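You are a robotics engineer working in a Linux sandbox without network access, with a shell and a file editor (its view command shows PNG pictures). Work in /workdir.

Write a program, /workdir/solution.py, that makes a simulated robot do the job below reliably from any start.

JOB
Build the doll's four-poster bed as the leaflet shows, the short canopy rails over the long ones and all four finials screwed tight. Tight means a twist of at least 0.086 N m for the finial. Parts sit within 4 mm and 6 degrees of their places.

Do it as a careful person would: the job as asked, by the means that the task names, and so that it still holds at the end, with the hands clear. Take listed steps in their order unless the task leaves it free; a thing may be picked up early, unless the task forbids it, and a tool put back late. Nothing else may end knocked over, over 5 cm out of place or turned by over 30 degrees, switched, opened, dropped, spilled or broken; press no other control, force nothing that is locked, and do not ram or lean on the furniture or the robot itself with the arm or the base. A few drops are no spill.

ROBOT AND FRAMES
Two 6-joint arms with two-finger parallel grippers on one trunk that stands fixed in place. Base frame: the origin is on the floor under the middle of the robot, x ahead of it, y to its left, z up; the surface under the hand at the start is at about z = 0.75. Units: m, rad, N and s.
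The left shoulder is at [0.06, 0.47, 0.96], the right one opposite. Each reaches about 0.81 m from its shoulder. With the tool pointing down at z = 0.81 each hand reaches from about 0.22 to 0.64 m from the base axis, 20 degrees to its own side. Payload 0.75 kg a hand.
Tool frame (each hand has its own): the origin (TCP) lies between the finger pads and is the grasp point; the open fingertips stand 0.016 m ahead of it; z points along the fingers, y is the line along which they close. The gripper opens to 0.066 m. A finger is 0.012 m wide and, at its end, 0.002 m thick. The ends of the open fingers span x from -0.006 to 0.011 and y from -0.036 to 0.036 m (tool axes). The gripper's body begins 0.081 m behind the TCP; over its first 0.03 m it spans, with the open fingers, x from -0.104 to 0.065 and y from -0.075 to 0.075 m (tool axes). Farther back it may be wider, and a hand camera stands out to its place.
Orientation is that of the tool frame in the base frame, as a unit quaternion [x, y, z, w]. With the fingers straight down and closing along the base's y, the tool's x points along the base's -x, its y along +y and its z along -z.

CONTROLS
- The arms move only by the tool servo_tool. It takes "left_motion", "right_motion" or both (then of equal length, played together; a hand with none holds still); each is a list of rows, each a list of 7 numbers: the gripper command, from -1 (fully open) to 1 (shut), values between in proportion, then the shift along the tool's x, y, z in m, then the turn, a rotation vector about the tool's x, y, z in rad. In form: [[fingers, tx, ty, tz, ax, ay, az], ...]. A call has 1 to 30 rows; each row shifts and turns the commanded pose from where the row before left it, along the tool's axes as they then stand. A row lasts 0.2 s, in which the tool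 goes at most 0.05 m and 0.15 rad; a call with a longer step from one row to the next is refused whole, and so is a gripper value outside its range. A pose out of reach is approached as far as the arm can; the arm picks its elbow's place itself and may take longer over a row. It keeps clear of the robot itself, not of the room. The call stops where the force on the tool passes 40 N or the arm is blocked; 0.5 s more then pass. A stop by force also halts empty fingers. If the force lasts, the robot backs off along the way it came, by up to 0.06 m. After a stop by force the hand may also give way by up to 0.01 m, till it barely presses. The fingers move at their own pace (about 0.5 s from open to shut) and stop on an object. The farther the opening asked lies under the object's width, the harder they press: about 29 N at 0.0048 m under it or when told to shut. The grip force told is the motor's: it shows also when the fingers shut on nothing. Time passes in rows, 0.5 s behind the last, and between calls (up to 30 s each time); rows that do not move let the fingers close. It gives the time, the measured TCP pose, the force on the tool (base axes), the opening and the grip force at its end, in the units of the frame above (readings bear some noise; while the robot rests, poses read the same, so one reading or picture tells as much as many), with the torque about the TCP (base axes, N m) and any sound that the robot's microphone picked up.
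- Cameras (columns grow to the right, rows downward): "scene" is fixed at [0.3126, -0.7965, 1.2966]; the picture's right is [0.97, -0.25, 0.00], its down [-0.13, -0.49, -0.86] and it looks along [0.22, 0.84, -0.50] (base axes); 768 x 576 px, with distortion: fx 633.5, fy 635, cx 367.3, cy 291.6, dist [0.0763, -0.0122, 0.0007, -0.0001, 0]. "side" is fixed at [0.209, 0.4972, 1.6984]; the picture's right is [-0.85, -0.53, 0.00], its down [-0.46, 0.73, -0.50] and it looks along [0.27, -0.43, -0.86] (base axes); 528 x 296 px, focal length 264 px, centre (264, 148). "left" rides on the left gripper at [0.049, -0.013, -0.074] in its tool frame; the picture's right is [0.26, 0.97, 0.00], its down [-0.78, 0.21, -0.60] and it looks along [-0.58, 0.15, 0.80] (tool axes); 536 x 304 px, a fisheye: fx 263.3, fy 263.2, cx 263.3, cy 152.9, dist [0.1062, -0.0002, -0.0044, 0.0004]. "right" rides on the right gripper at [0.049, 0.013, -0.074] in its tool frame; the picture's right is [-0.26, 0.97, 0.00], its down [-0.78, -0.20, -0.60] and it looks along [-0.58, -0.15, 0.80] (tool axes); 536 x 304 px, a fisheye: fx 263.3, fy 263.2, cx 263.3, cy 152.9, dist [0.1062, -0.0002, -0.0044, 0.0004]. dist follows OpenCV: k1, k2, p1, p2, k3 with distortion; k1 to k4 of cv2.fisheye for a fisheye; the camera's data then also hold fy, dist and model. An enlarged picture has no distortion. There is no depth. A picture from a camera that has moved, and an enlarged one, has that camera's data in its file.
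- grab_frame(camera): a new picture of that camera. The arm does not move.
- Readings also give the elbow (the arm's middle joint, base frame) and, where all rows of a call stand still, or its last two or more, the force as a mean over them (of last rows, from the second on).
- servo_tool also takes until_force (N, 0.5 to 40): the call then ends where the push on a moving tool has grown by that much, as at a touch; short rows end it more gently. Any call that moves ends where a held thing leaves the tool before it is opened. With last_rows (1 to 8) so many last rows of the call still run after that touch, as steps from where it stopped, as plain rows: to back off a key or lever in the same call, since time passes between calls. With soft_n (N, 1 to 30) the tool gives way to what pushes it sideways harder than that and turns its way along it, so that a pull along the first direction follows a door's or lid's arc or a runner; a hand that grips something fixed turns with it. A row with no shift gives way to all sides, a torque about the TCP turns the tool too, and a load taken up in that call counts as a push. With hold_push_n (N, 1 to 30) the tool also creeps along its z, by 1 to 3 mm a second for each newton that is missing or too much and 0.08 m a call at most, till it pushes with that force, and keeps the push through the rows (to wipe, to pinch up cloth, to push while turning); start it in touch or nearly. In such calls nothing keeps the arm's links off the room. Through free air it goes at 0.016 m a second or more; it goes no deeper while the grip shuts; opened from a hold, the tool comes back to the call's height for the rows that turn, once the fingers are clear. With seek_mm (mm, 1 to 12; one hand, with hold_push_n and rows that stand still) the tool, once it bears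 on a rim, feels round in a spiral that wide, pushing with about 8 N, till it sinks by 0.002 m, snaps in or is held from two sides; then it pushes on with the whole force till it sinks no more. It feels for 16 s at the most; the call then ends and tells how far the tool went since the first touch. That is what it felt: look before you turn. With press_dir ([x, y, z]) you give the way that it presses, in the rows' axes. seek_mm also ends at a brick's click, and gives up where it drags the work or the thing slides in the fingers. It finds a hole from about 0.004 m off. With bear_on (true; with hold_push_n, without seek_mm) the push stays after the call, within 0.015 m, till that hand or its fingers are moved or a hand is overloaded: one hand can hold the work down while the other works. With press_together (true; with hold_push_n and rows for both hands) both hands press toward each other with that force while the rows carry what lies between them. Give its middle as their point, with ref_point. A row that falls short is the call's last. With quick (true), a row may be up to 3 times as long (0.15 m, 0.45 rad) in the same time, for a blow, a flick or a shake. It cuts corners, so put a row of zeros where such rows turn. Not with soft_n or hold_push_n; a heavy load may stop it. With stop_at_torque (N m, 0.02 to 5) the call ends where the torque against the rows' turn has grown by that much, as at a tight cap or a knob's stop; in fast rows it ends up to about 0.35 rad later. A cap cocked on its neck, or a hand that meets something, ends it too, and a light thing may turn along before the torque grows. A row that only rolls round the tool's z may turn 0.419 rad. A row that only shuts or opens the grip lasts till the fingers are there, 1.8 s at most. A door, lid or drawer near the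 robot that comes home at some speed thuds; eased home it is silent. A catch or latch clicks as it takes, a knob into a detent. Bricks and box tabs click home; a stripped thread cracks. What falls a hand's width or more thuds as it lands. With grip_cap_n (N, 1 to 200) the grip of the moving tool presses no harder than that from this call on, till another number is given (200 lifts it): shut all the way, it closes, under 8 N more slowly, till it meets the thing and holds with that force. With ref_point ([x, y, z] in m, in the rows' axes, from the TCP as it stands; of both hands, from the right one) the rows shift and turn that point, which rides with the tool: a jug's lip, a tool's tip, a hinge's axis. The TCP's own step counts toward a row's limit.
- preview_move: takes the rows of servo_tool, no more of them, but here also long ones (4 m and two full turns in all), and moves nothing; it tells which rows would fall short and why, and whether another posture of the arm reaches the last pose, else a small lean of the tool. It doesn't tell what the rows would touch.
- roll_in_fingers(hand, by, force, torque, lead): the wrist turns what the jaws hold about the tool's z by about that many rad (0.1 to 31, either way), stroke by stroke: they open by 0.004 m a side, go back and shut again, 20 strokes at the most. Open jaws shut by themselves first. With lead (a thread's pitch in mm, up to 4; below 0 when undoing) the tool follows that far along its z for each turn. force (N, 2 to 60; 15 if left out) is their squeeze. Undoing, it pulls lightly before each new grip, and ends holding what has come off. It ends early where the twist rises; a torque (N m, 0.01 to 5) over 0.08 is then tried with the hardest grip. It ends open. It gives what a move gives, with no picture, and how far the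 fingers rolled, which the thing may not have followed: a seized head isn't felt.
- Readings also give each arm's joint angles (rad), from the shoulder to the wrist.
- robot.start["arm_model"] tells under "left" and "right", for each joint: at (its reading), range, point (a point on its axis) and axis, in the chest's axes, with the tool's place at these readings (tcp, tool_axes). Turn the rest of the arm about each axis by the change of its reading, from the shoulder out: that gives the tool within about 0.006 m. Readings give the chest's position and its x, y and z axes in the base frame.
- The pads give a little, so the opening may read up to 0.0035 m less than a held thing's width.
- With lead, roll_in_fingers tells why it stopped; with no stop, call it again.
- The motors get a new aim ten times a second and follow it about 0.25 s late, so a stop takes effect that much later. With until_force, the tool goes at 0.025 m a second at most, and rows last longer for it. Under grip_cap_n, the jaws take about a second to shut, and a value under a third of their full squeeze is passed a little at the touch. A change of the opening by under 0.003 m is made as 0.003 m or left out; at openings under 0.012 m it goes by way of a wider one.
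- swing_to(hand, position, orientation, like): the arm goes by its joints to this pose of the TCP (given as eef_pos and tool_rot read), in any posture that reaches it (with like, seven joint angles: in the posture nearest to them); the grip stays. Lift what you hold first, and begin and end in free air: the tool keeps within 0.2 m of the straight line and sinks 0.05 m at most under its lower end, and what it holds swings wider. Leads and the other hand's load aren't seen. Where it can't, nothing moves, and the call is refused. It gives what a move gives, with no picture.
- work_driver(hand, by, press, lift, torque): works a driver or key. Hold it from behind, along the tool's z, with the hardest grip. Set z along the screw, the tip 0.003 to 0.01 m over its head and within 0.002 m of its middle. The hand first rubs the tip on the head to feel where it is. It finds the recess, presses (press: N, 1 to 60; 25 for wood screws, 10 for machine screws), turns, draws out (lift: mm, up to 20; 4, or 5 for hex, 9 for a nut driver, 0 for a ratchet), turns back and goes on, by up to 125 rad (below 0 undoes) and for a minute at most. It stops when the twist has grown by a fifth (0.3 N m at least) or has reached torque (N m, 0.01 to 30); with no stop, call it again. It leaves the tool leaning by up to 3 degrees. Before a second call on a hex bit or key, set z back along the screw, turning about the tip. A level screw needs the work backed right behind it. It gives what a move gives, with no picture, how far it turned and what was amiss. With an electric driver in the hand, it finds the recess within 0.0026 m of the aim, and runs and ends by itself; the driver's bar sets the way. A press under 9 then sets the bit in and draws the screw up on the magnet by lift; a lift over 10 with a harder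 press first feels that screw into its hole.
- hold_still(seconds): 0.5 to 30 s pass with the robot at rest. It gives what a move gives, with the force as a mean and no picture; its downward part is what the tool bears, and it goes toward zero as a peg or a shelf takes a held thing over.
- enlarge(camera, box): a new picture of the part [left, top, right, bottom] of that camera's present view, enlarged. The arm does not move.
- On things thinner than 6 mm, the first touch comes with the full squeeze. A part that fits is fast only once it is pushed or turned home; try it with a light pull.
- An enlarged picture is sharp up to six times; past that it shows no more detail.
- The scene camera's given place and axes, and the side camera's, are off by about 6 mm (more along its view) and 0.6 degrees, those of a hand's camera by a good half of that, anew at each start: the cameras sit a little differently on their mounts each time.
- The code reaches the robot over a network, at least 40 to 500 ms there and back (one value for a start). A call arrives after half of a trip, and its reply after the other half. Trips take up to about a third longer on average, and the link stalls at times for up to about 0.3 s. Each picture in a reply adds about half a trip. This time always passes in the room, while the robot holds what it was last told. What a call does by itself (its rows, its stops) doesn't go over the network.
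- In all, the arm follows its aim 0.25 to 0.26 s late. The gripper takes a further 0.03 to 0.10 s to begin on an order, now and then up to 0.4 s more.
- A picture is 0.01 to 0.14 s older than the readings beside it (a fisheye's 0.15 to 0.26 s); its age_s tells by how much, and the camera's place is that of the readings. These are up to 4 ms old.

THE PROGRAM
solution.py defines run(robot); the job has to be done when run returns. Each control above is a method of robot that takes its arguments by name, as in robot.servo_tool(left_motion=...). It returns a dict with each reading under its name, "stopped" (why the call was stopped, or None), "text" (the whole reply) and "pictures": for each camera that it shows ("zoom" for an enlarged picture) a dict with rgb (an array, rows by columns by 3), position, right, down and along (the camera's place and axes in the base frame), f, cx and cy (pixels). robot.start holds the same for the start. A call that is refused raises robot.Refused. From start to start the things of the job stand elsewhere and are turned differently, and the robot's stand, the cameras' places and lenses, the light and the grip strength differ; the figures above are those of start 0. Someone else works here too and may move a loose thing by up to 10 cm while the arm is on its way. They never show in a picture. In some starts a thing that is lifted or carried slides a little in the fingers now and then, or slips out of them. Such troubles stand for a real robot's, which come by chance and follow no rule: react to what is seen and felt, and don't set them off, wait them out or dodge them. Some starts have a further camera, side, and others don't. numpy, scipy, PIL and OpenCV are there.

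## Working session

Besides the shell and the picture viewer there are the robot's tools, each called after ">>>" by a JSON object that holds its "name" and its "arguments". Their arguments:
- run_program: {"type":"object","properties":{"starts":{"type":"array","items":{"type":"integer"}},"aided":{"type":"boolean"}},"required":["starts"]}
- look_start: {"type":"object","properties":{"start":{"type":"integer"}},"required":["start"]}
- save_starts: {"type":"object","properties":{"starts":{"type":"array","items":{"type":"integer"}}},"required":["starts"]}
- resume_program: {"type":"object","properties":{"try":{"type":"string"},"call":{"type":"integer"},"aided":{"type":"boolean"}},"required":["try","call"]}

Start 0 reads:
clock: 0.0
left_eef_pos: [0.3168, 0.1585, 1.0331]
left_tool_rot: [0.0, 1.0, 0.004, -0.005]
left_contact_force: [0.6, -0.7, -0.2]
left_ft_torque: [0.04, -0.01, 0.03]
left_opening: 0.0659
left_grip_force: 0.1
left_joint angles: [0.881, 0.161, 0.0, 1.457, 0.002, 1.538, 0.88]
left_elbow: [0.128, 0.388, 1.2468]
right_eef_pos: [0.267, -0.1138, 1.0763]
right_tool_rot: [0.0, 1.0, -0.005, -0.003]
right_contact_force: [0.0, -0.5, 0.2]
right_ft_torque: [0.01, 0.0, -0.01]
right_opening: 0.0659
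right_grip_force: 0.1
right_joint angles: [1.045, 0.195, 0.0, 1.264, 0.0, 1.695, 1.044]
right_elbow: [0.118, -0.3691, 1.243]
chest position: [0.0001, 0.0, 0.9601]
chest axes: [[1.0, -0.0002, 0.0], [0.0002, 1.0, 0.0], [0.0, 0.0, 1.0]]
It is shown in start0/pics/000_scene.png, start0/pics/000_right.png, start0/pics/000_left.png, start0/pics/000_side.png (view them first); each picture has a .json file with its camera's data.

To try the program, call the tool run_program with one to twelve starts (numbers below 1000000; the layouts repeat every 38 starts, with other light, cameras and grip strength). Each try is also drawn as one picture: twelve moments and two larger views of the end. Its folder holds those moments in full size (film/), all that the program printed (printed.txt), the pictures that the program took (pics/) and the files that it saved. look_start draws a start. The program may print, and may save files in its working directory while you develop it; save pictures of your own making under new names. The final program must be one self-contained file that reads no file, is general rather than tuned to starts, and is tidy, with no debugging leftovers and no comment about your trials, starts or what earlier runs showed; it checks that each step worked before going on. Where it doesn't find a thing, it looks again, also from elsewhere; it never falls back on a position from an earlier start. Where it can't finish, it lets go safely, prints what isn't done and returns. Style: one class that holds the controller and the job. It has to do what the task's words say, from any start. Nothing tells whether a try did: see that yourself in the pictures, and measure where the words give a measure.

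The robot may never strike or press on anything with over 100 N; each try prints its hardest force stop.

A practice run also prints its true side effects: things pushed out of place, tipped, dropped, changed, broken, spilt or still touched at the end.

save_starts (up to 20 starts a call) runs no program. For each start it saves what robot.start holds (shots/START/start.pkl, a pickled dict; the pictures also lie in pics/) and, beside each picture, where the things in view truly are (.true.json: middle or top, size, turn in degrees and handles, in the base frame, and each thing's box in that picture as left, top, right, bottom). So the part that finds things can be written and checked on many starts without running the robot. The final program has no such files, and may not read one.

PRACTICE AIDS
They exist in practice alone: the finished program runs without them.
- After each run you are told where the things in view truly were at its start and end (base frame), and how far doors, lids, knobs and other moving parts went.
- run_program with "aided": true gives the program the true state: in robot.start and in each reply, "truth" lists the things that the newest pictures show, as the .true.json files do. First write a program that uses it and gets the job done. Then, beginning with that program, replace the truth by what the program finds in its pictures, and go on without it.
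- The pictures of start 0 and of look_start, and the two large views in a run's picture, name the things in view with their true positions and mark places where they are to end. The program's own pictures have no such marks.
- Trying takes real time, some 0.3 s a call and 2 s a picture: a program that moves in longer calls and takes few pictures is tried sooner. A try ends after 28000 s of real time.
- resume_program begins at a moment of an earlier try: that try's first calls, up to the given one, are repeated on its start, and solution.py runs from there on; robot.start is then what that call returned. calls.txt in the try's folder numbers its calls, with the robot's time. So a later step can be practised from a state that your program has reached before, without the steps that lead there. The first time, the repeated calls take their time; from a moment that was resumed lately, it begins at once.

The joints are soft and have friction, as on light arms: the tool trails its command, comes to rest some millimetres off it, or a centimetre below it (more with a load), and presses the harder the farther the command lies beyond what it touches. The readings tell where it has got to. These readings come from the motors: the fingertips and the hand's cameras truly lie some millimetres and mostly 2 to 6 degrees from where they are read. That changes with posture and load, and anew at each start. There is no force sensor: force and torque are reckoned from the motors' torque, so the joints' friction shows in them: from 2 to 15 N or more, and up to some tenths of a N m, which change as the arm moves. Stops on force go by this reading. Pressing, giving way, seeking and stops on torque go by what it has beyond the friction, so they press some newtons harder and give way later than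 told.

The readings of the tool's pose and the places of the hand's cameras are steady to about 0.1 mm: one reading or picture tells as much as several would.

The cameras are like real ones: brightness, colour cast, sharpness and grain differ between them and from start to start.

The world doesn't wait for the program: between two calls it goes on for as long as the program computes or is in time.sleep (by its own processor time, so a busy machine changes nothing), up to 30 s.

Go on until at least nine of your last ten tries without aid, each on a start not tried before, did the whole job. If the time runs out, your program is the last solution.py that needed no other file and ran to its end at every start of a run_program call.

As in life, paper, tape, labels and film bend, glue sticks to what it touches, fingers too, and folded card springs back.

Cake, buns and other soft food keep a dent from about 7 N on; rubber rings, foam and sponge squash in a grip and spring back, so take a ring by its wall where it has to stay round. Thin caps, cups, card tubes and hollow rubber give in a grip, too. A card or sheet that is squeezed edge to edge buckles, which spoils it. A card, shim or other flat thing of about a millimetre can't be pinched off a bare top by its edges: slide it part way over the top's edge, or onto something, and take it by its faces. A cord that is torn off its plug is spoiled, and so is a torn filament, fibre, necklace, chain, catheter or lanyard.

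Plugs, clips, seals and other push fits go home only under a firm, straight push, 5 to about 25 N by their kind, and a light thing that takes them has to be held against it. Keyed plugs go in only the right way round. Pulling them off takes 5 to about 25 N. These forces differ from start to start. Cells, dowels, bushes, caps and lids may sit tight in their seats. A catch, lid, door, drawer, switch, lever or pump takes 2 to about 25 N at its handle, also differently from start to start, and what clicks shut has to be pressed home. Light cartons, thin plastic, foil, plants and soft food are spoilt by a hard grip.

```bash
cd /workdir && ls -laR . | head -50 && cat start0/pics/*.json && nproc && free -g && python3 -V
```

```text
.:
total 16
drwxr-xr-x  4 agent agent 4096 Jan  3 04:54 .
drwxr-xr-x 22 root  root  4096 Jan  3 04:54 ..
drwxr-xr-x  2 agent agent 4096 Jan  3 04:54 pics
drwxr-xr-x  3 agent agent 4096 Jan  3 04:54 start0

./pics:
total 8
drwxr-xr-x 2 agent agent 4096 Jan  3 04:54 .
drwxr-xr-x 4 agent agent 4096 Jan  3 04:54 ..

./start0:
total 12
drwxr-xr-x 3 agent agent 4096 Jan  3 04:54 .
drwxr-xr-x 4 agent agent 4096 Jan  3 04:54 ..
drwxr-xr-x 2 agent agent 4096 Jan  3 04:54 pics

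./start0/pics:
total 1352
drwxr-xr-x 2 agent agent   4096 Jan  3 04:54 .
drwxr-xr-x 3 agent agent   4096 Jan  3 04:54 ..
-rw-r--r-- 1 agent agent    271 Jan  1  1970 000_left.json
-rw-r--r-- 1 agent agent 244679 Jan  1  1970 000_left.png
-rw-r--r-- 1 agent agent    276 Jan  1  1970 000_right.json
-rw-r--r-- 1 agent agent 249149 Jan  1  1970 000_right.png
-rw-r--r-- 1 agent agent    278 Jan  1  1970 000_scene.json
-rw-r--r-- 1 agent agent 568408 Jan  1  1970 000_scene.png
-rw-r--r-- 1 agent agent    198 Jan  1  1970 000_side.json
-rw-r--r-- 1 agent agent 291570 Jan  1  1970 000_side.png
{"position": [0.2685, 0.145, 1.108], "right": [-0.254, 0.9671, 0.0113], "down": [0.7823, 0.1986, 0.5904], "along": [0.5688, 0.1588, -0.807], "f": 263.3, "cx": 263.3, "cy": 152.9, "fy": 263.2, "dist": [0.1062, -0.0002, -0.0044, 0.0004], "model": "fisheye", "age_s": 0.234}{"position": [0.2197, -0.0995, 1.1505], "right": [0.257, 0.9664, -0.012], "down": [0.7797, -0.1999, 0.5934], "along": [0.5711, -0.1618, -0.8048], "f": 263.3, "cx": 263.3, "cy": 152.9, "fy": 263.2, "dist": [0.1062, -0.0002, -0.0044, 0.0004], "model": "fisheye", "age_s": 0.197}{"position": [0.3126, -0.7965, 1.2966], "right": [0.9673, -0.2538, 0.0], "down": [-0.1274, -0.4857, -0.8648], "along": [0.2195, 0.8365, -0.5022], "f": 633.5, "cx": 367.3, "cy": 291.6, "fy": 635.0, "dist": [0.0763, -0.0122, 0.0007, -0.0001, 0], "model": "radial", "age_s": 0.037}{"position": [0.209, 0.4972, 1.6984], "right": [-0.8474, -0.5309, 0.0], "down": [-0.4585, 0.7318, -0.5042], "along": [0.2677, -0.4273, -0.8636], "f": 264.3, "cx": 264.0, "cy": 148.0, "age_s": 0.098}2
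               total        used        free      shared  buff/cache   available
Mem:               3           0           3           0           0           3
Swap:              0           0           0
Python 3.13.15
```

View /workdir/start0/pics/000_scene.png

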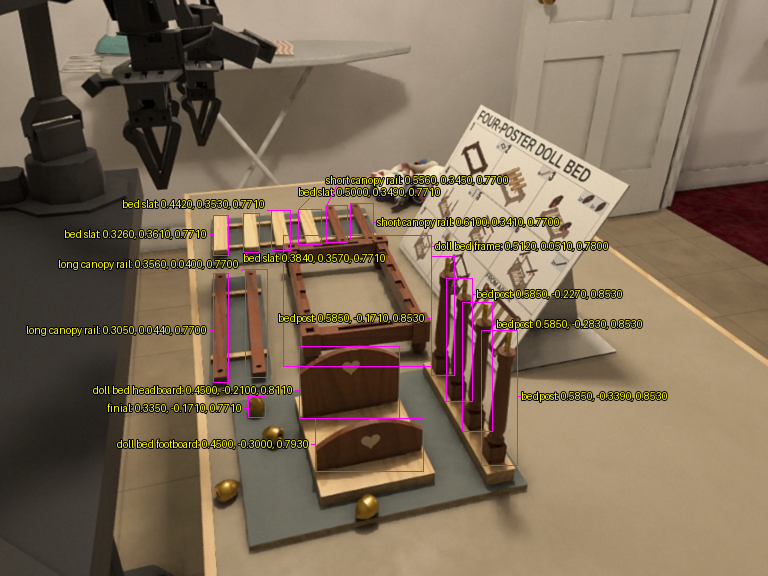

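View /workdir/start0/pics/000_right.png

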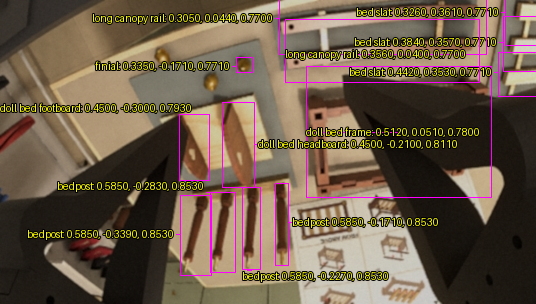

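View /workdir/start0/pics/000_left.png

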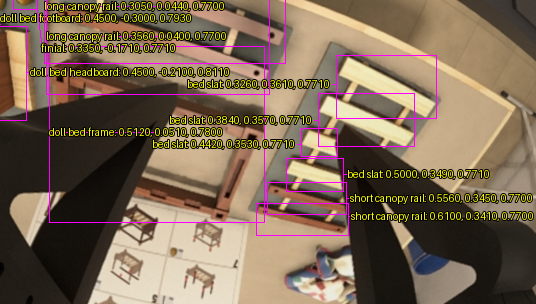

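View /workdir/start0/pics/000_side.png

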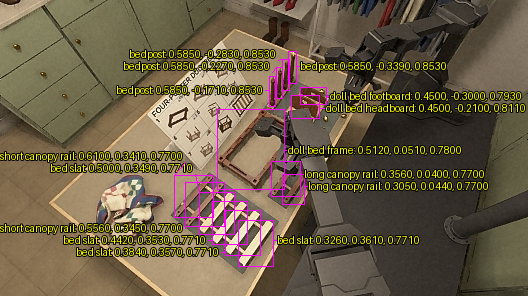

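>>> {"name": "save_starts", "arguments": {"starts": [0,1,2,3,4,5,6,7,8,9,10,11,12,13,14,15,16,17,18,19]}}

```text
shots/0: start.pkl, pics/000_scene.true.json, pics/000_right.true.json, pics/000_left.true.json, pics/000_side.true.json
shots/1: start.pkl, pics/000_scene.true.json, pics/000_right.true.json, pics/000_left.true.json, pics/000_side.true.json
shots/2: start.pkl, pics/000_scene.true.json, pics/000_right.true.json, pics/000_left.true.json, pics/000_side.true.json
shots/3: start.pkl, pics/000_scene.true.json, pics/000_right.true.json, pics/000_left.true.json, pics/000_side.true.json
shots/4: start.pkl, pics/000_scene.true.json, pics/000_right.true.json, pics/000_left.true.json, pics/000_side.true.json
shots/5: start.pkl, pics/000_scene.true.json, pics/000_right.true.json, pics/000_left.true.json, pics/000_side.true.json
shots/6: start.pkl, pics/000_scene.true.json, pics/000_right.true.json, pics/000_left.true.json, pics/000_side.true.json
shots/7: start.pkl, pics/000_scene.true.json, pics/000_right.true.json, pics/000_left.true.json, pics/000_side.true.json
shots/8: start.pkl, pics/000_scene.true.json, pics/000_right.true.json, pics/000_left.true.json, pics/000_side.true.json
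shots/9: start.pkl, pics/000_scene.true.json, pics/000_right.true.json, pics/000_left.true.json, pics/000_side.true.json
shots/10: start.pkl, pics/000_scene.true.json, pics/000_right.true.json, pics/000_left.true.json, pics/000_side.true.json
shots/11: start.pkl, pics/000_scene.true.json, pics/000_right.true.json, pics/000_left.true.json, pics/000_side.true.json
shots/12: start.pkl, pics/000_scene.true.json, pics/000_right.true.json, pics/000_left.true.json, pics/000_side.true.json
shots/13: start.pkl, pics/000_scene.true.json, pics/000_right.true.json, pics/000_left.true.json, pics/000_side.true.json
shots/14: start.pkl, pics/000_scene.true.json, pics/000_right.true.json, pics/000_left.true.json, pics/000_side.true.json
shots/15: start.pkl, pics/000_scene.true.json, pics/000_right.true.json, pics/000_left.true.json, pics/000_side.true.json
shots/16: start.pkl, pics/000_scene.true.json, pics/000_right.true.json, pics/000_left.true.json, pics/000_side.true.json
shots/17: start.pkl, pics/000_scene.true.json, pics/000_right.true.json, pics/000_left.true.json, pics/000_side.true.json
shots/18: start.pkl, pics/000_scene.true.json, pics/000_right.true.json, pics/000_left.true.json, pics/000_side.true.json
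shots/19: start.pkl, pics/000_scene.true.json, pics/000_right.true.json, pics/000_left.true.json, pics/000_side.true.json
```

```bash
cd /workdir && cat > solution.py <<'EOF'
import json
def run(robot):
    print(robot.start["text"])
    print({k:v for k,v in robot.start.items() if k not in ("pictures","text")})
    print([a for a in dir(robot)])
    for cam, box in [("scene",[390,95,640,345]),("scene",[440,100,560,210]),("scene",[520,150,640,260]),("scene",[400,180,520,290]),("scene",[470,230,600,345]),
                     ("scene",[270,220,440,370]),("scene",[410,240,540,370]),("scene",[410,370,540,500]),("scene",[280,330,440,490]),("scene",[200,380,330,510]),("scene",[200,190,380,280]),("scene",[190,260,310,390]),
                     ("side",[140,60,260,180]),("left",[90,200,250,304]),("right",[280,180,460,304])]:
        r = robot.enlarge(camera=cam, box=box)
        print(r["text"])
        print({k:v for k,v in r["pictures"]["zoom"].items() if k!="rgb"}, r["pictures"]["zoom"]["rgb"].shape)
    print(r.keys())
EOF
```

```text
(no output)
```

>>> {"name": "run_program", "arguments": {"starts": [0], "aided": true}}

```text
start 0: the program ran to its end; ended at 4 s after 15 calls; force stops 0; side effects: none; picture: runs/002_start0/film.png
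truly, at the start (base frame, m): doll bed frame middle [0.512, 0.051, 0.78], turned -94.0 degrees; bed slat middle [0.326, 0.361, 0.771], turned -94.0 degrees; bed slat middle [0.384, 0.357, 0.771], turned -94.0 degrees; bed slat middle [0.442, 0.353, 0.771], turned -94.0 degrees; bed slat middle [0.5, 0.349, 0.771], turned -94.0 degrees; doll bed headboard middle [0.45, -0.21, 0.811], turned -90.0 degrees; doll bed footboard middle [0.45, -0.3, 0.793], turned -90.0 degrees; bedpost middle [0.585, -0.171, 0.853], turned -90.0 degrees; bedpost middle [0.585, -0.227, 0.853], turned -90.0 degrees; bedpost middle [0.585, -0.283, 0.853], turned -90.0 degrees; bedpost middle [0.585, -0.339, 0.853], turned -90.0 degrees; long canopy rail middle [0.305, 0.044, 0.77], turned -94.0 degrees; short canopy rail middle [0.556, 0.345, 0.77], turned -94.0 degrees; long canopy rail middle [0.356, 0.04, 0.77], turned -94.0 degrees; short canopy rail middle [0.61, 0.341, 0.77], turned -94.0 degrees; finial middle [0.335, -0.171, 0.771], turned -90.0 degrees
truly, at the end (base frame, m): doll bed frame middle [0.512, 0.051, 0.78], turned -94.0 degrees; bed slat middle [0.326, 0.361, 0.771], turned -94.0 degrees; bed slat middle [0.384, 0.357, 0.771], turned -94.0 degrees; bed slat middle [0.442, 0.353, 0.771], turned -94.0 degrees; bed slat middle [0.5, 0.349, 0.771], turned -94.0 degrees; doll bed headboard middle [0.45, -0.21, 0.811], turned -90.0 degrees; doll bed footboard middle [0.45, -0.3, 0.793], turned -90.0 degrees; bedpost middle [0.585, -0.171, 0.853], turned -90.0 degrees; bedpost middle [0.585, -0.227, 0.853], turned -90.0 degrees; bedpost middle [0.585, -0.283, 0.853], turned -90.0 degrees; bedpost middle [0.585, -0.339, 0.853], turned -90.0 degrees; long canopy rail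 middle [0.305, 0.044, 0.77], turned -94.0 degrees; short canopy rail middle [0.556, 0.345, 0.77], turned -94.0 degrees; long canopy rail middle [0.356, 0.04, 0.77], turned -94.0 degrees; short canopy rail middle [0.61, 0.341, 0.77], turned -94.0 degrees; finial middle [0.335, -0.171, 0.771], turned -90.0 degrees
_s': 0.077} (576, 768, 3)
4.49 times; it has an f, cx and cy of its own
{'position': array([ 0.3126, -0.7965,  1.2966]), 'right': array([ 0.9673, -0.2538,  0.    ]), 'down': array([-0.1274, -0.4857, -0.8648]), 'along': array([ 0.2195,  0.8365, -0.5022]), 'f': 2841.9, 'cx': -95.9, 'cy': -348.4, 'age_s': 0.091} (576, 768, 3)
3.64 times; it has an f, cx and cy of its own
{'position': array([ 0.3126, -0.7965,  1.2966]), 'right': array([ 0.9673, -0.2538,  0.    ]), 'down': array([-0.1274, -0.4857, -0.8648]), 'along': array([ 0.2195,  0.8365, -0.5022]), 'f': 2307.4, 'cx': 410.4, 'cy': -139.4, 'age_s': 0.085} (576, 768, 3)
4.49 times; it has an f, cx and cy of its own
{'position': array([ 0.3126, -0.7965,  1.2966]), 'right': array([ 0.9673, -0.2538,  0.    ]), 'down': array([-0.1274, -0.4857, -0.8648]), 'along': array([ 0.2195,  0.8365, -0.5022]), 'f': 2845.5, 'cx': 840.1, 'cy': -393.3, 'age_s': 0.043} (576, 768, 3)
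4.29 times; it has an f, cx and cy of its own
{'position': array([ 0.3126, -0.7965,  1.2966]), 'right': array([ 0.9673, -0.2538,  0.    ]), 'down': array([-0.1274, -0.4857, -0.8648]), 'along': array([ 0.2195,  0.8365, -0.5022]), 'f': 2717.0, 'cx': 713.6, 'cy': 529.6, 'age_s': 0.047} (576, 768, 3)
4.45 times; it has an f, cx and cy of its own
{'position': array([ 0.3126, -0.7965,  1.2966]), 'right': array([ 0.9673, -0.2538,  0.    ]), 'down': array([-0.1274, -0.4857, -0.8648]), 'along': array([ 0.2195,  0.8365, -0.5022]), 'f': 2820.4, 'cx': 903.3, 'cy': 140.0, 'age_s': 0.051} (576, 768, 3)
2.47 times; it has an f, cx and cy of its own
{'position': array([0.209 , 0.4972, 1.6984]), 'right': array([-0.8474, -0.5309,  0.    ]), 'down': array([-0.4585,  0.7318, -0.5042]), 'along': array([ 0.2677, -0.4273, -0.8636]), 'f': 652.0, 'cx': 421.9, 'cy': 217.1, 'age_s': 0.06} (296, 528, 3)
2.71 times; it has an f, cx and cy of its own
{'position': array([0.2686, 0.1451, 1.108 ]), 'right': array([-0.2542,  0.967 ,  0.0118]), 'down': array([0.7818, 0.1983, 0.5913]), 'along': array([ 0.5694,  0.1595, -0.8064]), 'f': 713.3, 'cx': 572.1, 'cy': -46.1, 'age_s': 0.256} (536, 536, 3)
2.31 times; it has an f, cx and cy of its own
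{'position': array([ 0.2199, -0.0995,  1.1504]), 'right': array([ 0.257 ,  0.9664, -0.0123]), 'down': array([ 0.779 , -0.1995,  0.5944]), 'along': array([ 0.572 , -0.1623, -0.804 ]), 'f': 607.5, 'cx': -38.9, 'cy': 15.7, 'age_s': 0.223} (536, 536, 3)
dict_keys(['stopped', 'text', '2.31 times; it has an f, cx and cy of its own', 'truth', 'pictures'])
```

```bash
cd /workdir && ls -R runs/002_start0 | head -80; head -c 9000 runs/002_start0/printed.txt; cat shots/0/pics/000_scene.true.json
```

```text
runs/002_start0:
calls.txt
film
film.png
pics
printed.txt
solution.py

runs/002_start0/film:
00_0s.png
01_0s.png
02_0s.png
03_0s.png
04_0s.png
05_0s.png
06_4s.png
07_4s.png
08_4s.png
09_4s.png
10_4s.png
11_4s.png

runs/002_start0/pics:
000_left.json
000_left.png
000_right.json
000_right.png
000_scene.json
000_scene.png
000_side.json
000_side.png
001_zoom.json
001_zoom.png
002_zoom.json
002_zoom.png
003_zoom.json
003_zoom.png
004_zoom.json
004_zoom.png
005_zoom.json
005_zoom.png
006_zoom.json
006_zoom.png
007_zoom.json
007_zoom.png
008_zoom.json
008_zoom.png
009_zoom.json
009_zoom.png
010_zoom.json
010_zoom.png
011_zoom.json
011_zoom.png
012_zoom.json
012_zoom.png
013_zoom.json
013_zoom.png
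014_zoom.json
014_zoom.png
015_zoom.json
015_zoom.png
clock: 0.0
left_eef_pos: [0.3168, 0.1585, 1.0331]
left_tool_rot: [0.0, 1.0, 0.004, -0.005]
left_contact_force: [0.6, -0.7, -0.2]
left_ft_torque: [0.04, -0.01, 0.03]
left_opening: 0.0659
left_grip_force: 0.1
left_joint angles: [0.881, 0.161, 0.0, 1.457, 0.002, 1.538, 0.88]
left_elbow: [0.128, 0.388, 1.2468]
right_eef_pos: [0.267, -0.1138, 1.0763]
right_tool_rot: [0.0, 1.0, -0.005, -0.003]
right_contact_force: [0.0, -0.5, 0.2]
right_ft_torque: [0.01, 0.0, -0.01]
right_opening: 0.0659
right_grip_force: 0.1
right_joint angles: [1.045, 0.195, 0.0, 1.264, 0.0, 1.695, 1.044]
right_elbow: [0.118, -0.3691, 1.243]
chest position: [0.0001, 0.0, 0.9601]
chest axes: [[1.0, -0.0002, 0.0], [0.0002, 1.0, 0.0], [0.0, 0.0, 1.0]]
{'stopped': None, 'clock': 0.0, 'left_eef_pos': [0.3168, 0.1585, 1.0331], 'left_tool_rot': [0.0, 1.0, 0.004, -0.005], 'left_contact_force': [0.6, -0.7, -0.2], 'left_ft_torque': [0.04, -0.01, 0.03], 'left_opening': 0.0659, 'left_grip_force': 0.1, 'left_joint angles': [0.881, 0.161, 0.0, 1.457, 0.002, 1.538, 0.88], 'left_elbow': [0.128, 0.388, 1.2468], 'right_eef_pos': [0.267, -0.1138, 1.0763], 'right_tool_rot': [0.0, 1.0, -0.005, -0.003], 'right_contact_force': [0.0, -0.5, 0.2], 'right_ft_torque': [0.01, 0.0, -0.01], 'right_opening': 0.0659, 'right_grip_force': 0.1, 'right_joint angles': [1.045, 0.195, 0.0, 1.264, 0.0, 1.695, 1.044], 'right_elbow': [0.118, -0.3691, 1.243], 'chest position': [0.0001, 0.0, 0.9601], 'chest axes': [[1.0, -0.0002, 0.0], [0.0002, 1.0, 0.0], [0.0, 0.0, 1.0]], 'truth': [{'name': 'doll bed frame', 'centre': [0.512, 0.051, 0.78], 'size': [0.296, 0.186, 0.06], 'yaw': -94.0, 'tilt': 0, 'foot_top_z': [0.75, 0.81]}, {'name': 'bed slat', 'centre': [0.326, 0.361, 0.771], 'size': [0.163, 0.026,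 0.01], 'yaw': -94.0, 'tilt': 0, 'foot_top_z': [0.766, 0.776]}, {'name': 'bed slat', 'centre': [0.384, 0.357, 0.771], 'size': [0.163, 0.026, 0.01], 'yaw': -94.0, 'tilt': 0, 'foot_top_z': [0.766, 0.776]}, {'name': 'bed slat', 'centre': [0.442, 0.353, 0.771], 'size': [0.163, 0.026, 0.01], 'yaw': -94.0, 'tilt': 0, 'foot_top_z': [0.766, 0.776]}, {'name': 'bed slat', 'centre': [0.5, 0.349, 0.771], 'size': [0.163, 0.026, 0.01], 'yaw': -94.0, 'tilt': 0, 'foot_top_z': [0.766, 0.776]}, {'name': 'doll bed headboard', 'centre': [0.45, -0.21, 0.811], 'size': [0.008, 0.124, 0.105], 'yaw': -90.0, 'tilt': 0, 'foot_top_z': [0.759, 0.864]}, {'name': 'doll bed footboard', 'centre': [0.45, -0.3, 0.793], 'size': [0.008, 0.124, 0.068], 'yaw': -90.0, 'tilt': 0, 'foot_top_z': [0.759, 0.827]}, {'name': 'bedpost', 'centre': [0.585, -0.171, 0.853], 'size': [0.02, 0.02, 0.189], 'yaw': -90.0, 'tilt': 0, 'foot_top_z': [0.759, 0.948]}, {'name': 'bedpost', 'centre': [0.585, -0.227, 0.853], 'size': [0.02, 0.02, 0.189], 'yaw': -90.0, 'tilt': 0, 'foot_top_z': [0.759, 0.948]}, {'name': 'bedpost', 'centre': [0.585, -0.283, 0.853], 'size': [0.02, 0.02, 0.189], 'yaw': -90.0, 'tilt': 0, 'foot_top_z': [0.759, 0.948]}, {'name': 'bedpost', 'centre': [0.585, -0.339, 0.853], 'size': [0.02, 0.02, 0.189], 'yaw': -90.0, 'tilt': 0, 'foot_top_z': [0.759, 0.948]}, {'name': 'long canopy rail', 'centre': [0.305, 0.044, 0.77], 'size': [0.298, 0.018, 0.008], 'yaw': -94.0, 'tilt': 0, 'foot_top_z': [0.766, 0.774]}, {'name': 'short canopy rail', 'centre': [0.556, 0.345, 0.77], 'size': [0.188, 0.018, 0.008], 'yaw': -94.0, 'tilt': 0, 'foot_top_z': [0.766, 0.774]}, {'name': 'long canopy rail', 'centre': [0.356, 0.04, 0.77], 'size': [0.298, 0.018, 0.008], 'yaw': -94.0, 'tilt': 0, 'foot_top_z': [0.766, 0.774]}, {'name': 'short canopy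 rail', 'centre': [0.61, 0.341, 0.77], 'size': [0.188, 0.018, 0.008], 'yaw': -94.0, 'tilt': 0, 'foot_top_z': [0.766, 0.774]}, {'name': 'finial', 'centre': [0.335, -0.171, 0.771], 'size': [0.021, 0.021, 0.026], 'yaw': -90.0, 'tilt': 0, 'foot_top_z': [0.758, 0.784]}], 'arm_model': {'left': {'at': [0.88087, 0.16005, 0.0, 1.45683, 0.00262, 1.53816, 0.87982], 'range': [[-3.05433, 3.05433], [-1.81514, 1.22173], [0.0, 0.0], [0.03491, 3.10669], [-3.05433, 3.05433], [-1.8326, 2.19911], [-3.05433, 3.05433]], 'point': [[0.06, 0.47, -0.0481], [0.06, 0.47, 0.0], [0.06, 0.47, 0.0], [0.1278, 0.3878, 0.2867], [0.255, 0.2337, 0.2775], [0.3186, 0.1567, 0.2729], [0.3175, 0.1576, 0.1681]], 'axis': [[0.0, 0.0, -1.0], [0.7712, 0.6365, 0.0], [0.0, 0.0, 0.0], [0.7712, 0.6365, 0.0], [-0.6359, 0.7704, 0.0461], [0.7712, 0.6366, -0.0026], [0.0106, -0.0088, 0.9999]], 'slides': [False, False, False, False, False, False, False], 'tcp': [0.3166, 0.1584, 0.0731], 'tool_axes': [[-1.0, 0.0, 0.0098], [0.0001, 1.0, 0.0088], [-0.0098, 0.0088, -0.9999]]}, 'right': {'at': [1.04458, 0.19513, 0.0, 1.26432, 0.00087, 1.69541, 1.04336], 'range': [[-3.05433, 3.05433], [-1.81514, 1.22173], [0.0, 0.0], [0.03491, 3.10669], [-3.05433, 3.05433], [-1.8326, 2.19911], [-3.05433, 3.05433]], 'point': [[0.06, -0.47, -0.048], [0.06, -0.47, 0.0], [0.06, -0.47, 0.0], [0.1186, -0.3692, 0.2828], [0.2184, -0.1973, 0.305], [0.2683, -0.1114, 0.3161], [0.2675, -0.1125, 0.2114]], 'axis': [[0.0, 0.0, 1.0], [-0.8647, 0.5023, 0.0], [0.0, 0.0, 0.0], [-0.8647, 0.5023, 0.0], [0.4991, 0.8594, 0.1112], [-0.8648, 0.5022, 0.0009], [-0.0074, -0.0111, -0.9999]], 'slides': [False, False, False, False, False, False, False], 'tcp': [0.2669, -0.1136, 0.1164], 'tool_axes': [[-1.0, -0.0004, 0.0066], [-0.0005, 0.9999, -0.011], [-0.0066, -0.0111, -0.9999]]}}}
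['Refused', '__class__', '__copy__', '__deepcopy__', '__delattr__', '__dict__', '__dir__', '__doc__', '__eq__', '__firstlineno__', '__format__', '__ge__', '__getattr__', '__getattribute__', '__getstate__', '__gt__', '__hash__', '__init__', '__init_subclass__', '__le__', '__lt__', '__module__', '__ne__', '__new__', '__reduce__', '__reduce_ex__', '__repr__', '__setattr__', '__sizeof__', '__static_attributes__', '__str__', '__subclasshook__', '__weakref__', '_answer', '_n', 'start']
2.32 times; it has an f, cx and cy of its own
{'position': array([ 0.3126, -0.7965,  1.2966]), 'right': array([ 0.9673, -0.2538,  0.    ]), 'down': array([-0.1274, -0.4857, -0.8648]), 'along': array([ 0.2195,  0.8365, -0.5022]), 'f': 1471.0, 'cx': 45.4, 'cy': 452.4, 'age_s': 0.09} (576, 768, 3)
5.29 times; it has an f, cx and cy of its own
{'position': array([ 0.3126, -0.7965,  1.2966]), 'right': array([ 0.9673, -0.2538,  0.    ]), 'down': array([-0.1274, -0.4857, -0.8648]), 'along': array([ 0.2195,  0.8365, -0.5022]), 'f': 3349.4, 'cx': -312.4, 'cy': 1003.3, 'age_s': 0.094} (576, 768, 3)
5.28 times; it has an f, cx and cy of its own
{'position': array([ 0.3126, -0.7965,  1.2966]), 'right': array([ 0.9673, -0.2538,  0.    ]), 'down': array([-0.1274, -0.4857, -0.8648]), 'along': array([ 0.2195,  0.8365, -0.5022]), 'f': 3346.8, 'cx': -727.3, 'cy': 740.9, 'age_s': 0.042} (576, 768, 3)
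5.26 times; it has an f, cx and cy of its own
{'position': array([ 0.3126, -0.7965,  1.2966]), 'right': array([ 0.9673, -0.2538,  0.    ]), 'down': array([-0.1274, -0.4857, -0.8648]), 'along': array([ 0.2195,  0.8365, -0.5022]), 'f': 3334.3, 'cx': -101.9, 'cy': 584.5, 'age_s': 0.056} (576, 768, 3)
5.03 times; it has an f, cx and cy of its own
{'position': array([ 0.3126, -0.7965,  1.2966]), 'right': array([ 0.9673, -0.2538,  0.    ]), 'down': array([-0.1274, -0.4857, -0.8648]), 'along': array([ 0.2195,  0.8365, -0.5022]), 'f': 3189.0, 'cx': -453.9, 'cy': 308.5, 'age_s': 0.059} (576, 768, 3)
3.85 times; it has an f, cx and cy of its own
{'position': array([ 0.3126, -0.7965,  1.2966]), 'right': array([ 0.9673, -0.2538,  0.    ]), 'down': array([-0.1274, -0.4857, -0.8648]), 'along': array([ 0.2195,  0.8365, -0.5022]), 'f': 2441.0, 'cx': 431.0, 'cy': 274.9, 'age_s': 0.053} (576, 768, 3)
4.45 times; it has an f, cx and cy of its own
{'position': array([ 0.3126, -0.7965,  1.2966]), 'right': array([ 0.9673, -0.2538,  0.    ]), 'down': array([-0.1274, -0.4857, -0.8648]), 'along': array([ 0.2195,  0.8365, -0.5022]), 'f': 2818.6, 'cx': -93.0, 'cy': 228.6, 'age_s': 0.077} (576, 768, 3)
4.49 times; it has an f, cx and cy of its own
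{'position': array([ 0.3126, -0.7965,  1.2966]), 'right': array([ 0.9673, -0.2538,  0.    ]), 'down': array([-0.1274, -0.4857, -0.8648]), 'along': array([ 0.2195,  0.8365, -0.5022]), 'f': 2841.9, 'cx': -95.9, 'cy': -348.4, 'age_s': 0.091} (576, 768, 3)
3.64 times; it has an f, cx and cy of its own
{'position': array([ 0.3126, -0.7965,  1.2966]), 'right': array([ 0.9673, -0.2538,  0.    ]), 'down': array([-0.1274, -0.4857, -0.8648]), 'along': array([ 0.2195,  0.8365, -0.5022]), 'f': 2307.4, 'cx': 410.4, 'cy': -139.4, 'age_s': 0.085} (576, 768, 3)
4.49 times; it has an f, cx and cy of its own
{'position': array([ 0.3126, -0.7965,  1.2966]), 'right': array([ 0.9673, -0.2538,  0.    ]), 'down': array([-0.1274, -0.4857, -0.8648]), 'along': array([ 0.2195,  0.8365, -0.5022]), 'f': 2845.5, 'cx': 840.1, 'cy': -393.3, 'age_s': 0.043} (576, 768, 3)
4.29 times; it has an f, cx and cy of its own
{'position': array([ 0.3126, -0.7965,  1.2966]), 'right': array([ 0.9673, -0.2538,  0.    ]), 'down': array([-0.1274, -0.4857, -0{"time_s": 0.0, "things": [{"name": "doll bed frame", "centre": [0.512, 0.051, 0.78], "size": [0.296, 0.186, 0.06], "yaw": -94.0, "tilt": 0, "foot_top_z": [0.75, 0.81], "box": [283, 235, 431, 366]}, {"name": "bed slat", "centre": [0.326, 0.361, 0.771], "size": [0.163, 0.026, 0.01], "yaw": -94.0, "tilt": 0, "foot_top_z": [0.766, 0.776], "box": [213, 215, 228, 255]}, {"name": "bed slat", "centre": [0.384, 0.357, 0.771], "size": [0.163, 0.026, 0.01], "yaw": -94.0, "tilt": 0, "foot_top_z": [0.766, 0.776], "box": [243, 213, 259, 252]}, {"name": "bed slat", "centre": [0.442, 0.353, 0.771], "size": [0.163, 0.026, 0.01], "yaw": -94.0, "tilt": 0, "foot_top_z": [0.766, 0.776], "box": [271, 210, 290, 250]}, {"name": "bed slat", "centre": [0.5, 0.349, 0.771], "size": [0.163, 0.026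, 0.01], "yaw": -94.0, "tilt": 0, "foot_top_z": [0.766, 0.776], "box": [298, 209, 321, 244]}, {"name": "doll bed headboard", "centre": [0.45, -0.21, 0.811], "size": [0.008, 0.124, 0.105], "yaw": -90.0, "tilt": 0, "foot_top_z": [0.759, 0.864], "box": [299, 346, 399, 418]}, {"name": "doll bed footboard", "centre": [0.45, -0.3, 0.793], "size": [0.008, 0.124, 0.068], "yaw": -90.0, "tilt": 0, "foot_top_z": [0.759, 0.827], "box": [315, 418, 423, 471]}, {"name": "bedpost", "centre": [0.585, -0.171, 0.853], "size": [0.02, 0.02, 0.189], "yaw": -90.0, "tilt": 0, "foot_top_z": [0.759, 0.948], "box": [431, 256, 454, 375]}, {"name": "bedpost", "centre": [0.585, -0.227, 0.853], "size": [0.02, 0.02, 0.189], "yaw": -90.0, "tilt": 0, "foot_top_z": [0.759, 0.948], "box": [446, 278, 472, 401]}, {"name": "bedpost", "centre": [0.585, -0.283, 0.853], "size": [0.02, 0.02, 0.189], "yaw": -90.0, "tilt": 0, "foot_top_z": [0.759, 0.948], "box": [462, 302, 492, 431]}, {"name": "bedpost", "centre": [0.585, -0.339, 0.853], "size": [0.02, 0.02, 0.189], "yaw": -90.0, "tilt": 0, "foot_top_z": [0.759, 0.948], "box": [481, 330, 517, 465]}, {"name": "long canopy rail", "centre": [0.305, 0.044, 0.77], "size": [0.298, 0.018, 0.008], "yaw": -94.0, "tilt": 0, "foot_top_z": [0.766, 0.774], "box": [213, 273, 228, 382]}, {"name": "short canopy rail", "centre": [0.556, 0.345, 0.77], "size": [0.188, 0.018, 0.008], "yaw": -94.0, "tilt": 0, "foot_top_z": [0.766, 0.774], "box": [326, 205, 347, 242]}, {"name": "long canopy rail", "centre": [0.356, 0.04, 0.77], "size": [0.298, 0.018, 0.008], "yaw": -94.0, "tilt": 0, "foot_top_z": [0.766, 0.774], "box": [245, 269, 267, 377]}, {"name": "short canopy rail", "centre": [0.61, 0.341, 0.77], "size": [0.188, 0.018, 0.008], "yaw": -94.0, "tilt": 0, "foot_top_z": [0.766, 0.774],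 "box": [350, 203, 373, 239]}, {"name": "finial", "centre": [0.335, -0.171, 0.771], "size": [0.021, 0.021, 0.026], "yaw": -90.0, "tilt": 0, "foot_top_z": [0.758, 0.784], "box": [248, 396, 265, 417]}]}
```

View /workdir/runs/002_start0/film.png

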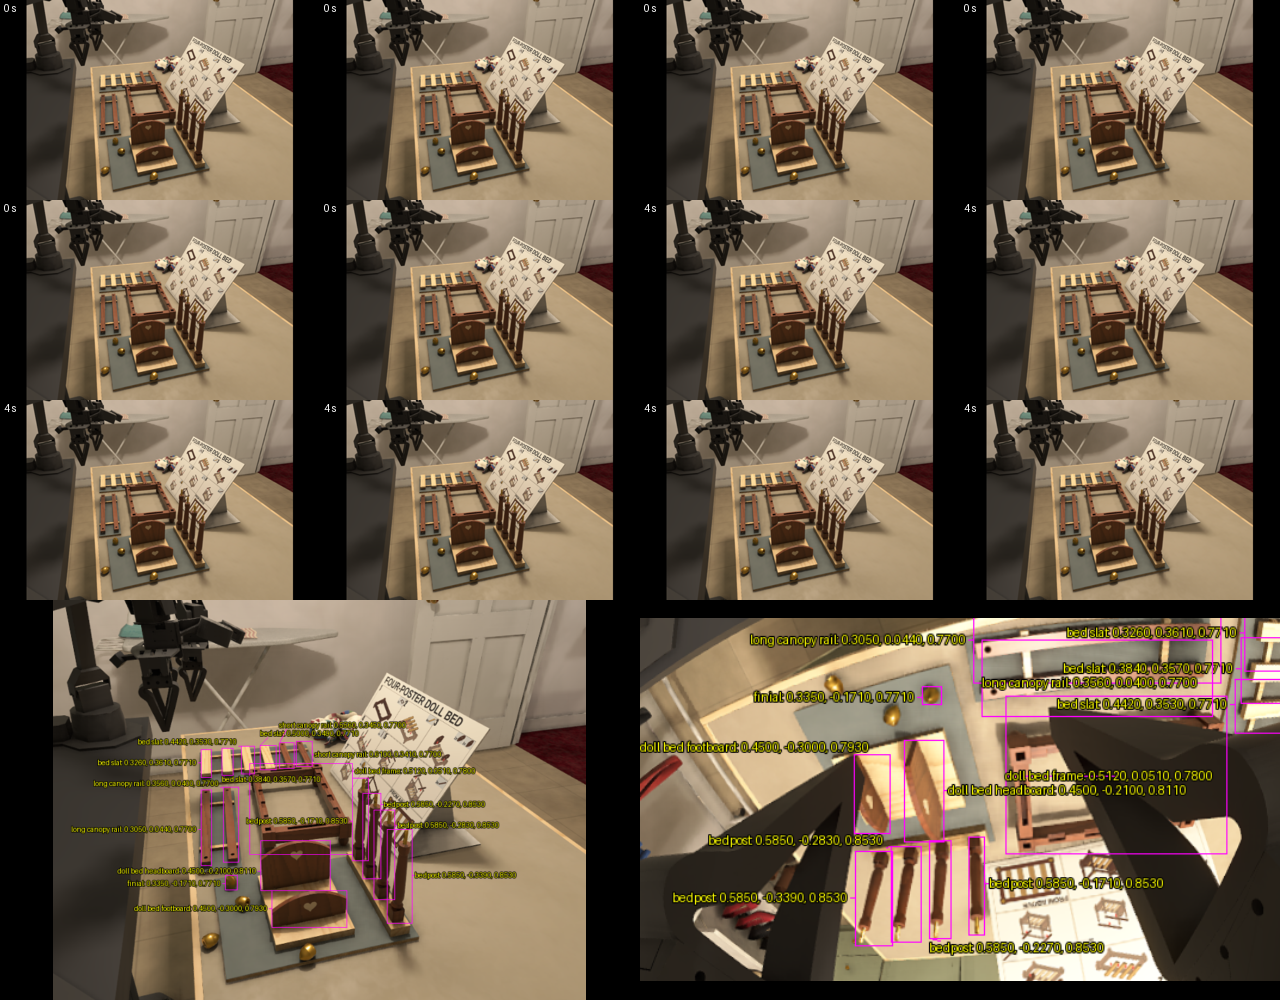

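View /workdir/runs/002_start0/pics/001_zoom.png

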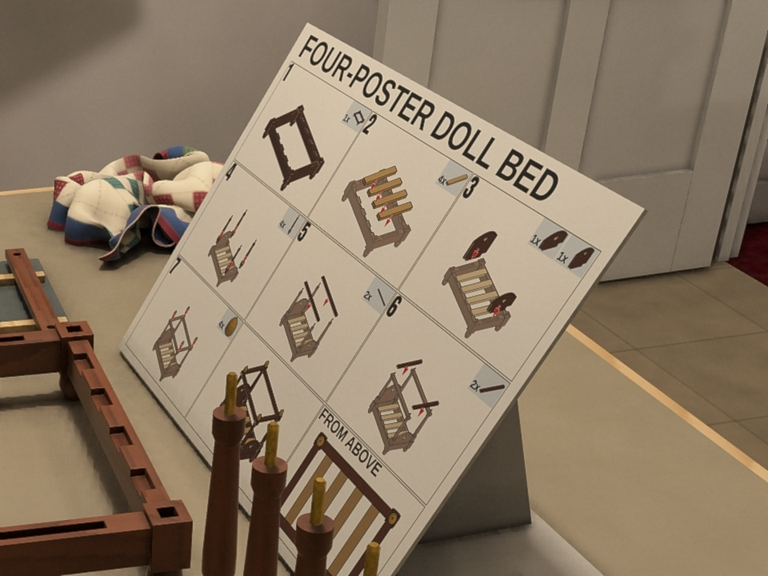

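View /workdir/runs/002_start0/pics/006_zoom.png

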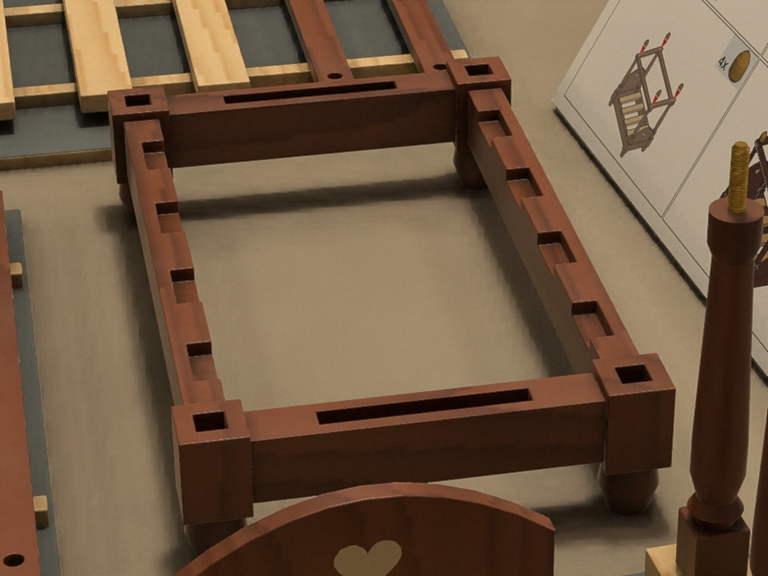

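```bash
cd /workdir && mkdir -p tools tmp && cat > tools/mont.py <<'EOF'
import sys, cv2, numpy as np
def mont(files, out, cols=2, w=None, label=True):
    ims=[]
    for f in files:
        im=cv2.imread(f) if isinstance(f,str) else f
        if w: im=cv2.resize(im,(w,int(im.shape[0]*w/im.shape[1])),interpolation=cv2.INTER_AREA if w<im.shape[1] else cv2.INTER_CUBIC)
        if label and isinstance(f,str):
            t='/'.join(f.split('/')[-3:]).replace('/pics','')
            cv2.putText(im,t,(3,12),0,0.4,(0,255,255),1)
        ims.append(im)
    H=max(i.shape[0] for i in ims); W=max(i.shape[1] for i in ims)
    rows=(len(ims)+cols-1)//cols
    M=np.zeros((rows*H,cols*W,3),np.uint8)
    for k,i in enumerate(ims):
        M[k//cols*H:k//cols*H+i.shape[0],k%cols*W:k%cols*W+i.shape[1]]=i
    cv2.imwrite(out,M)
if __name__=="__main__":
    mont(sys.argv[4:],sys.argv[1],int(sys.argv[2]),int(sys.argv[3]) or None)
EOF
P=runs/002_start0/pics; python3 tools/mont.py tmp/a.png 2 0 $P/007_zoom.png $P/008_zoom.png $P/009_zoom.png $P/010_zoom.png;  python3 tools/mont.py tmp/b.png 5 384 $(for i in $(seq 0 19); do echo shots/$i/pics/000_scene.png; done)
```

```text
(no output)
```

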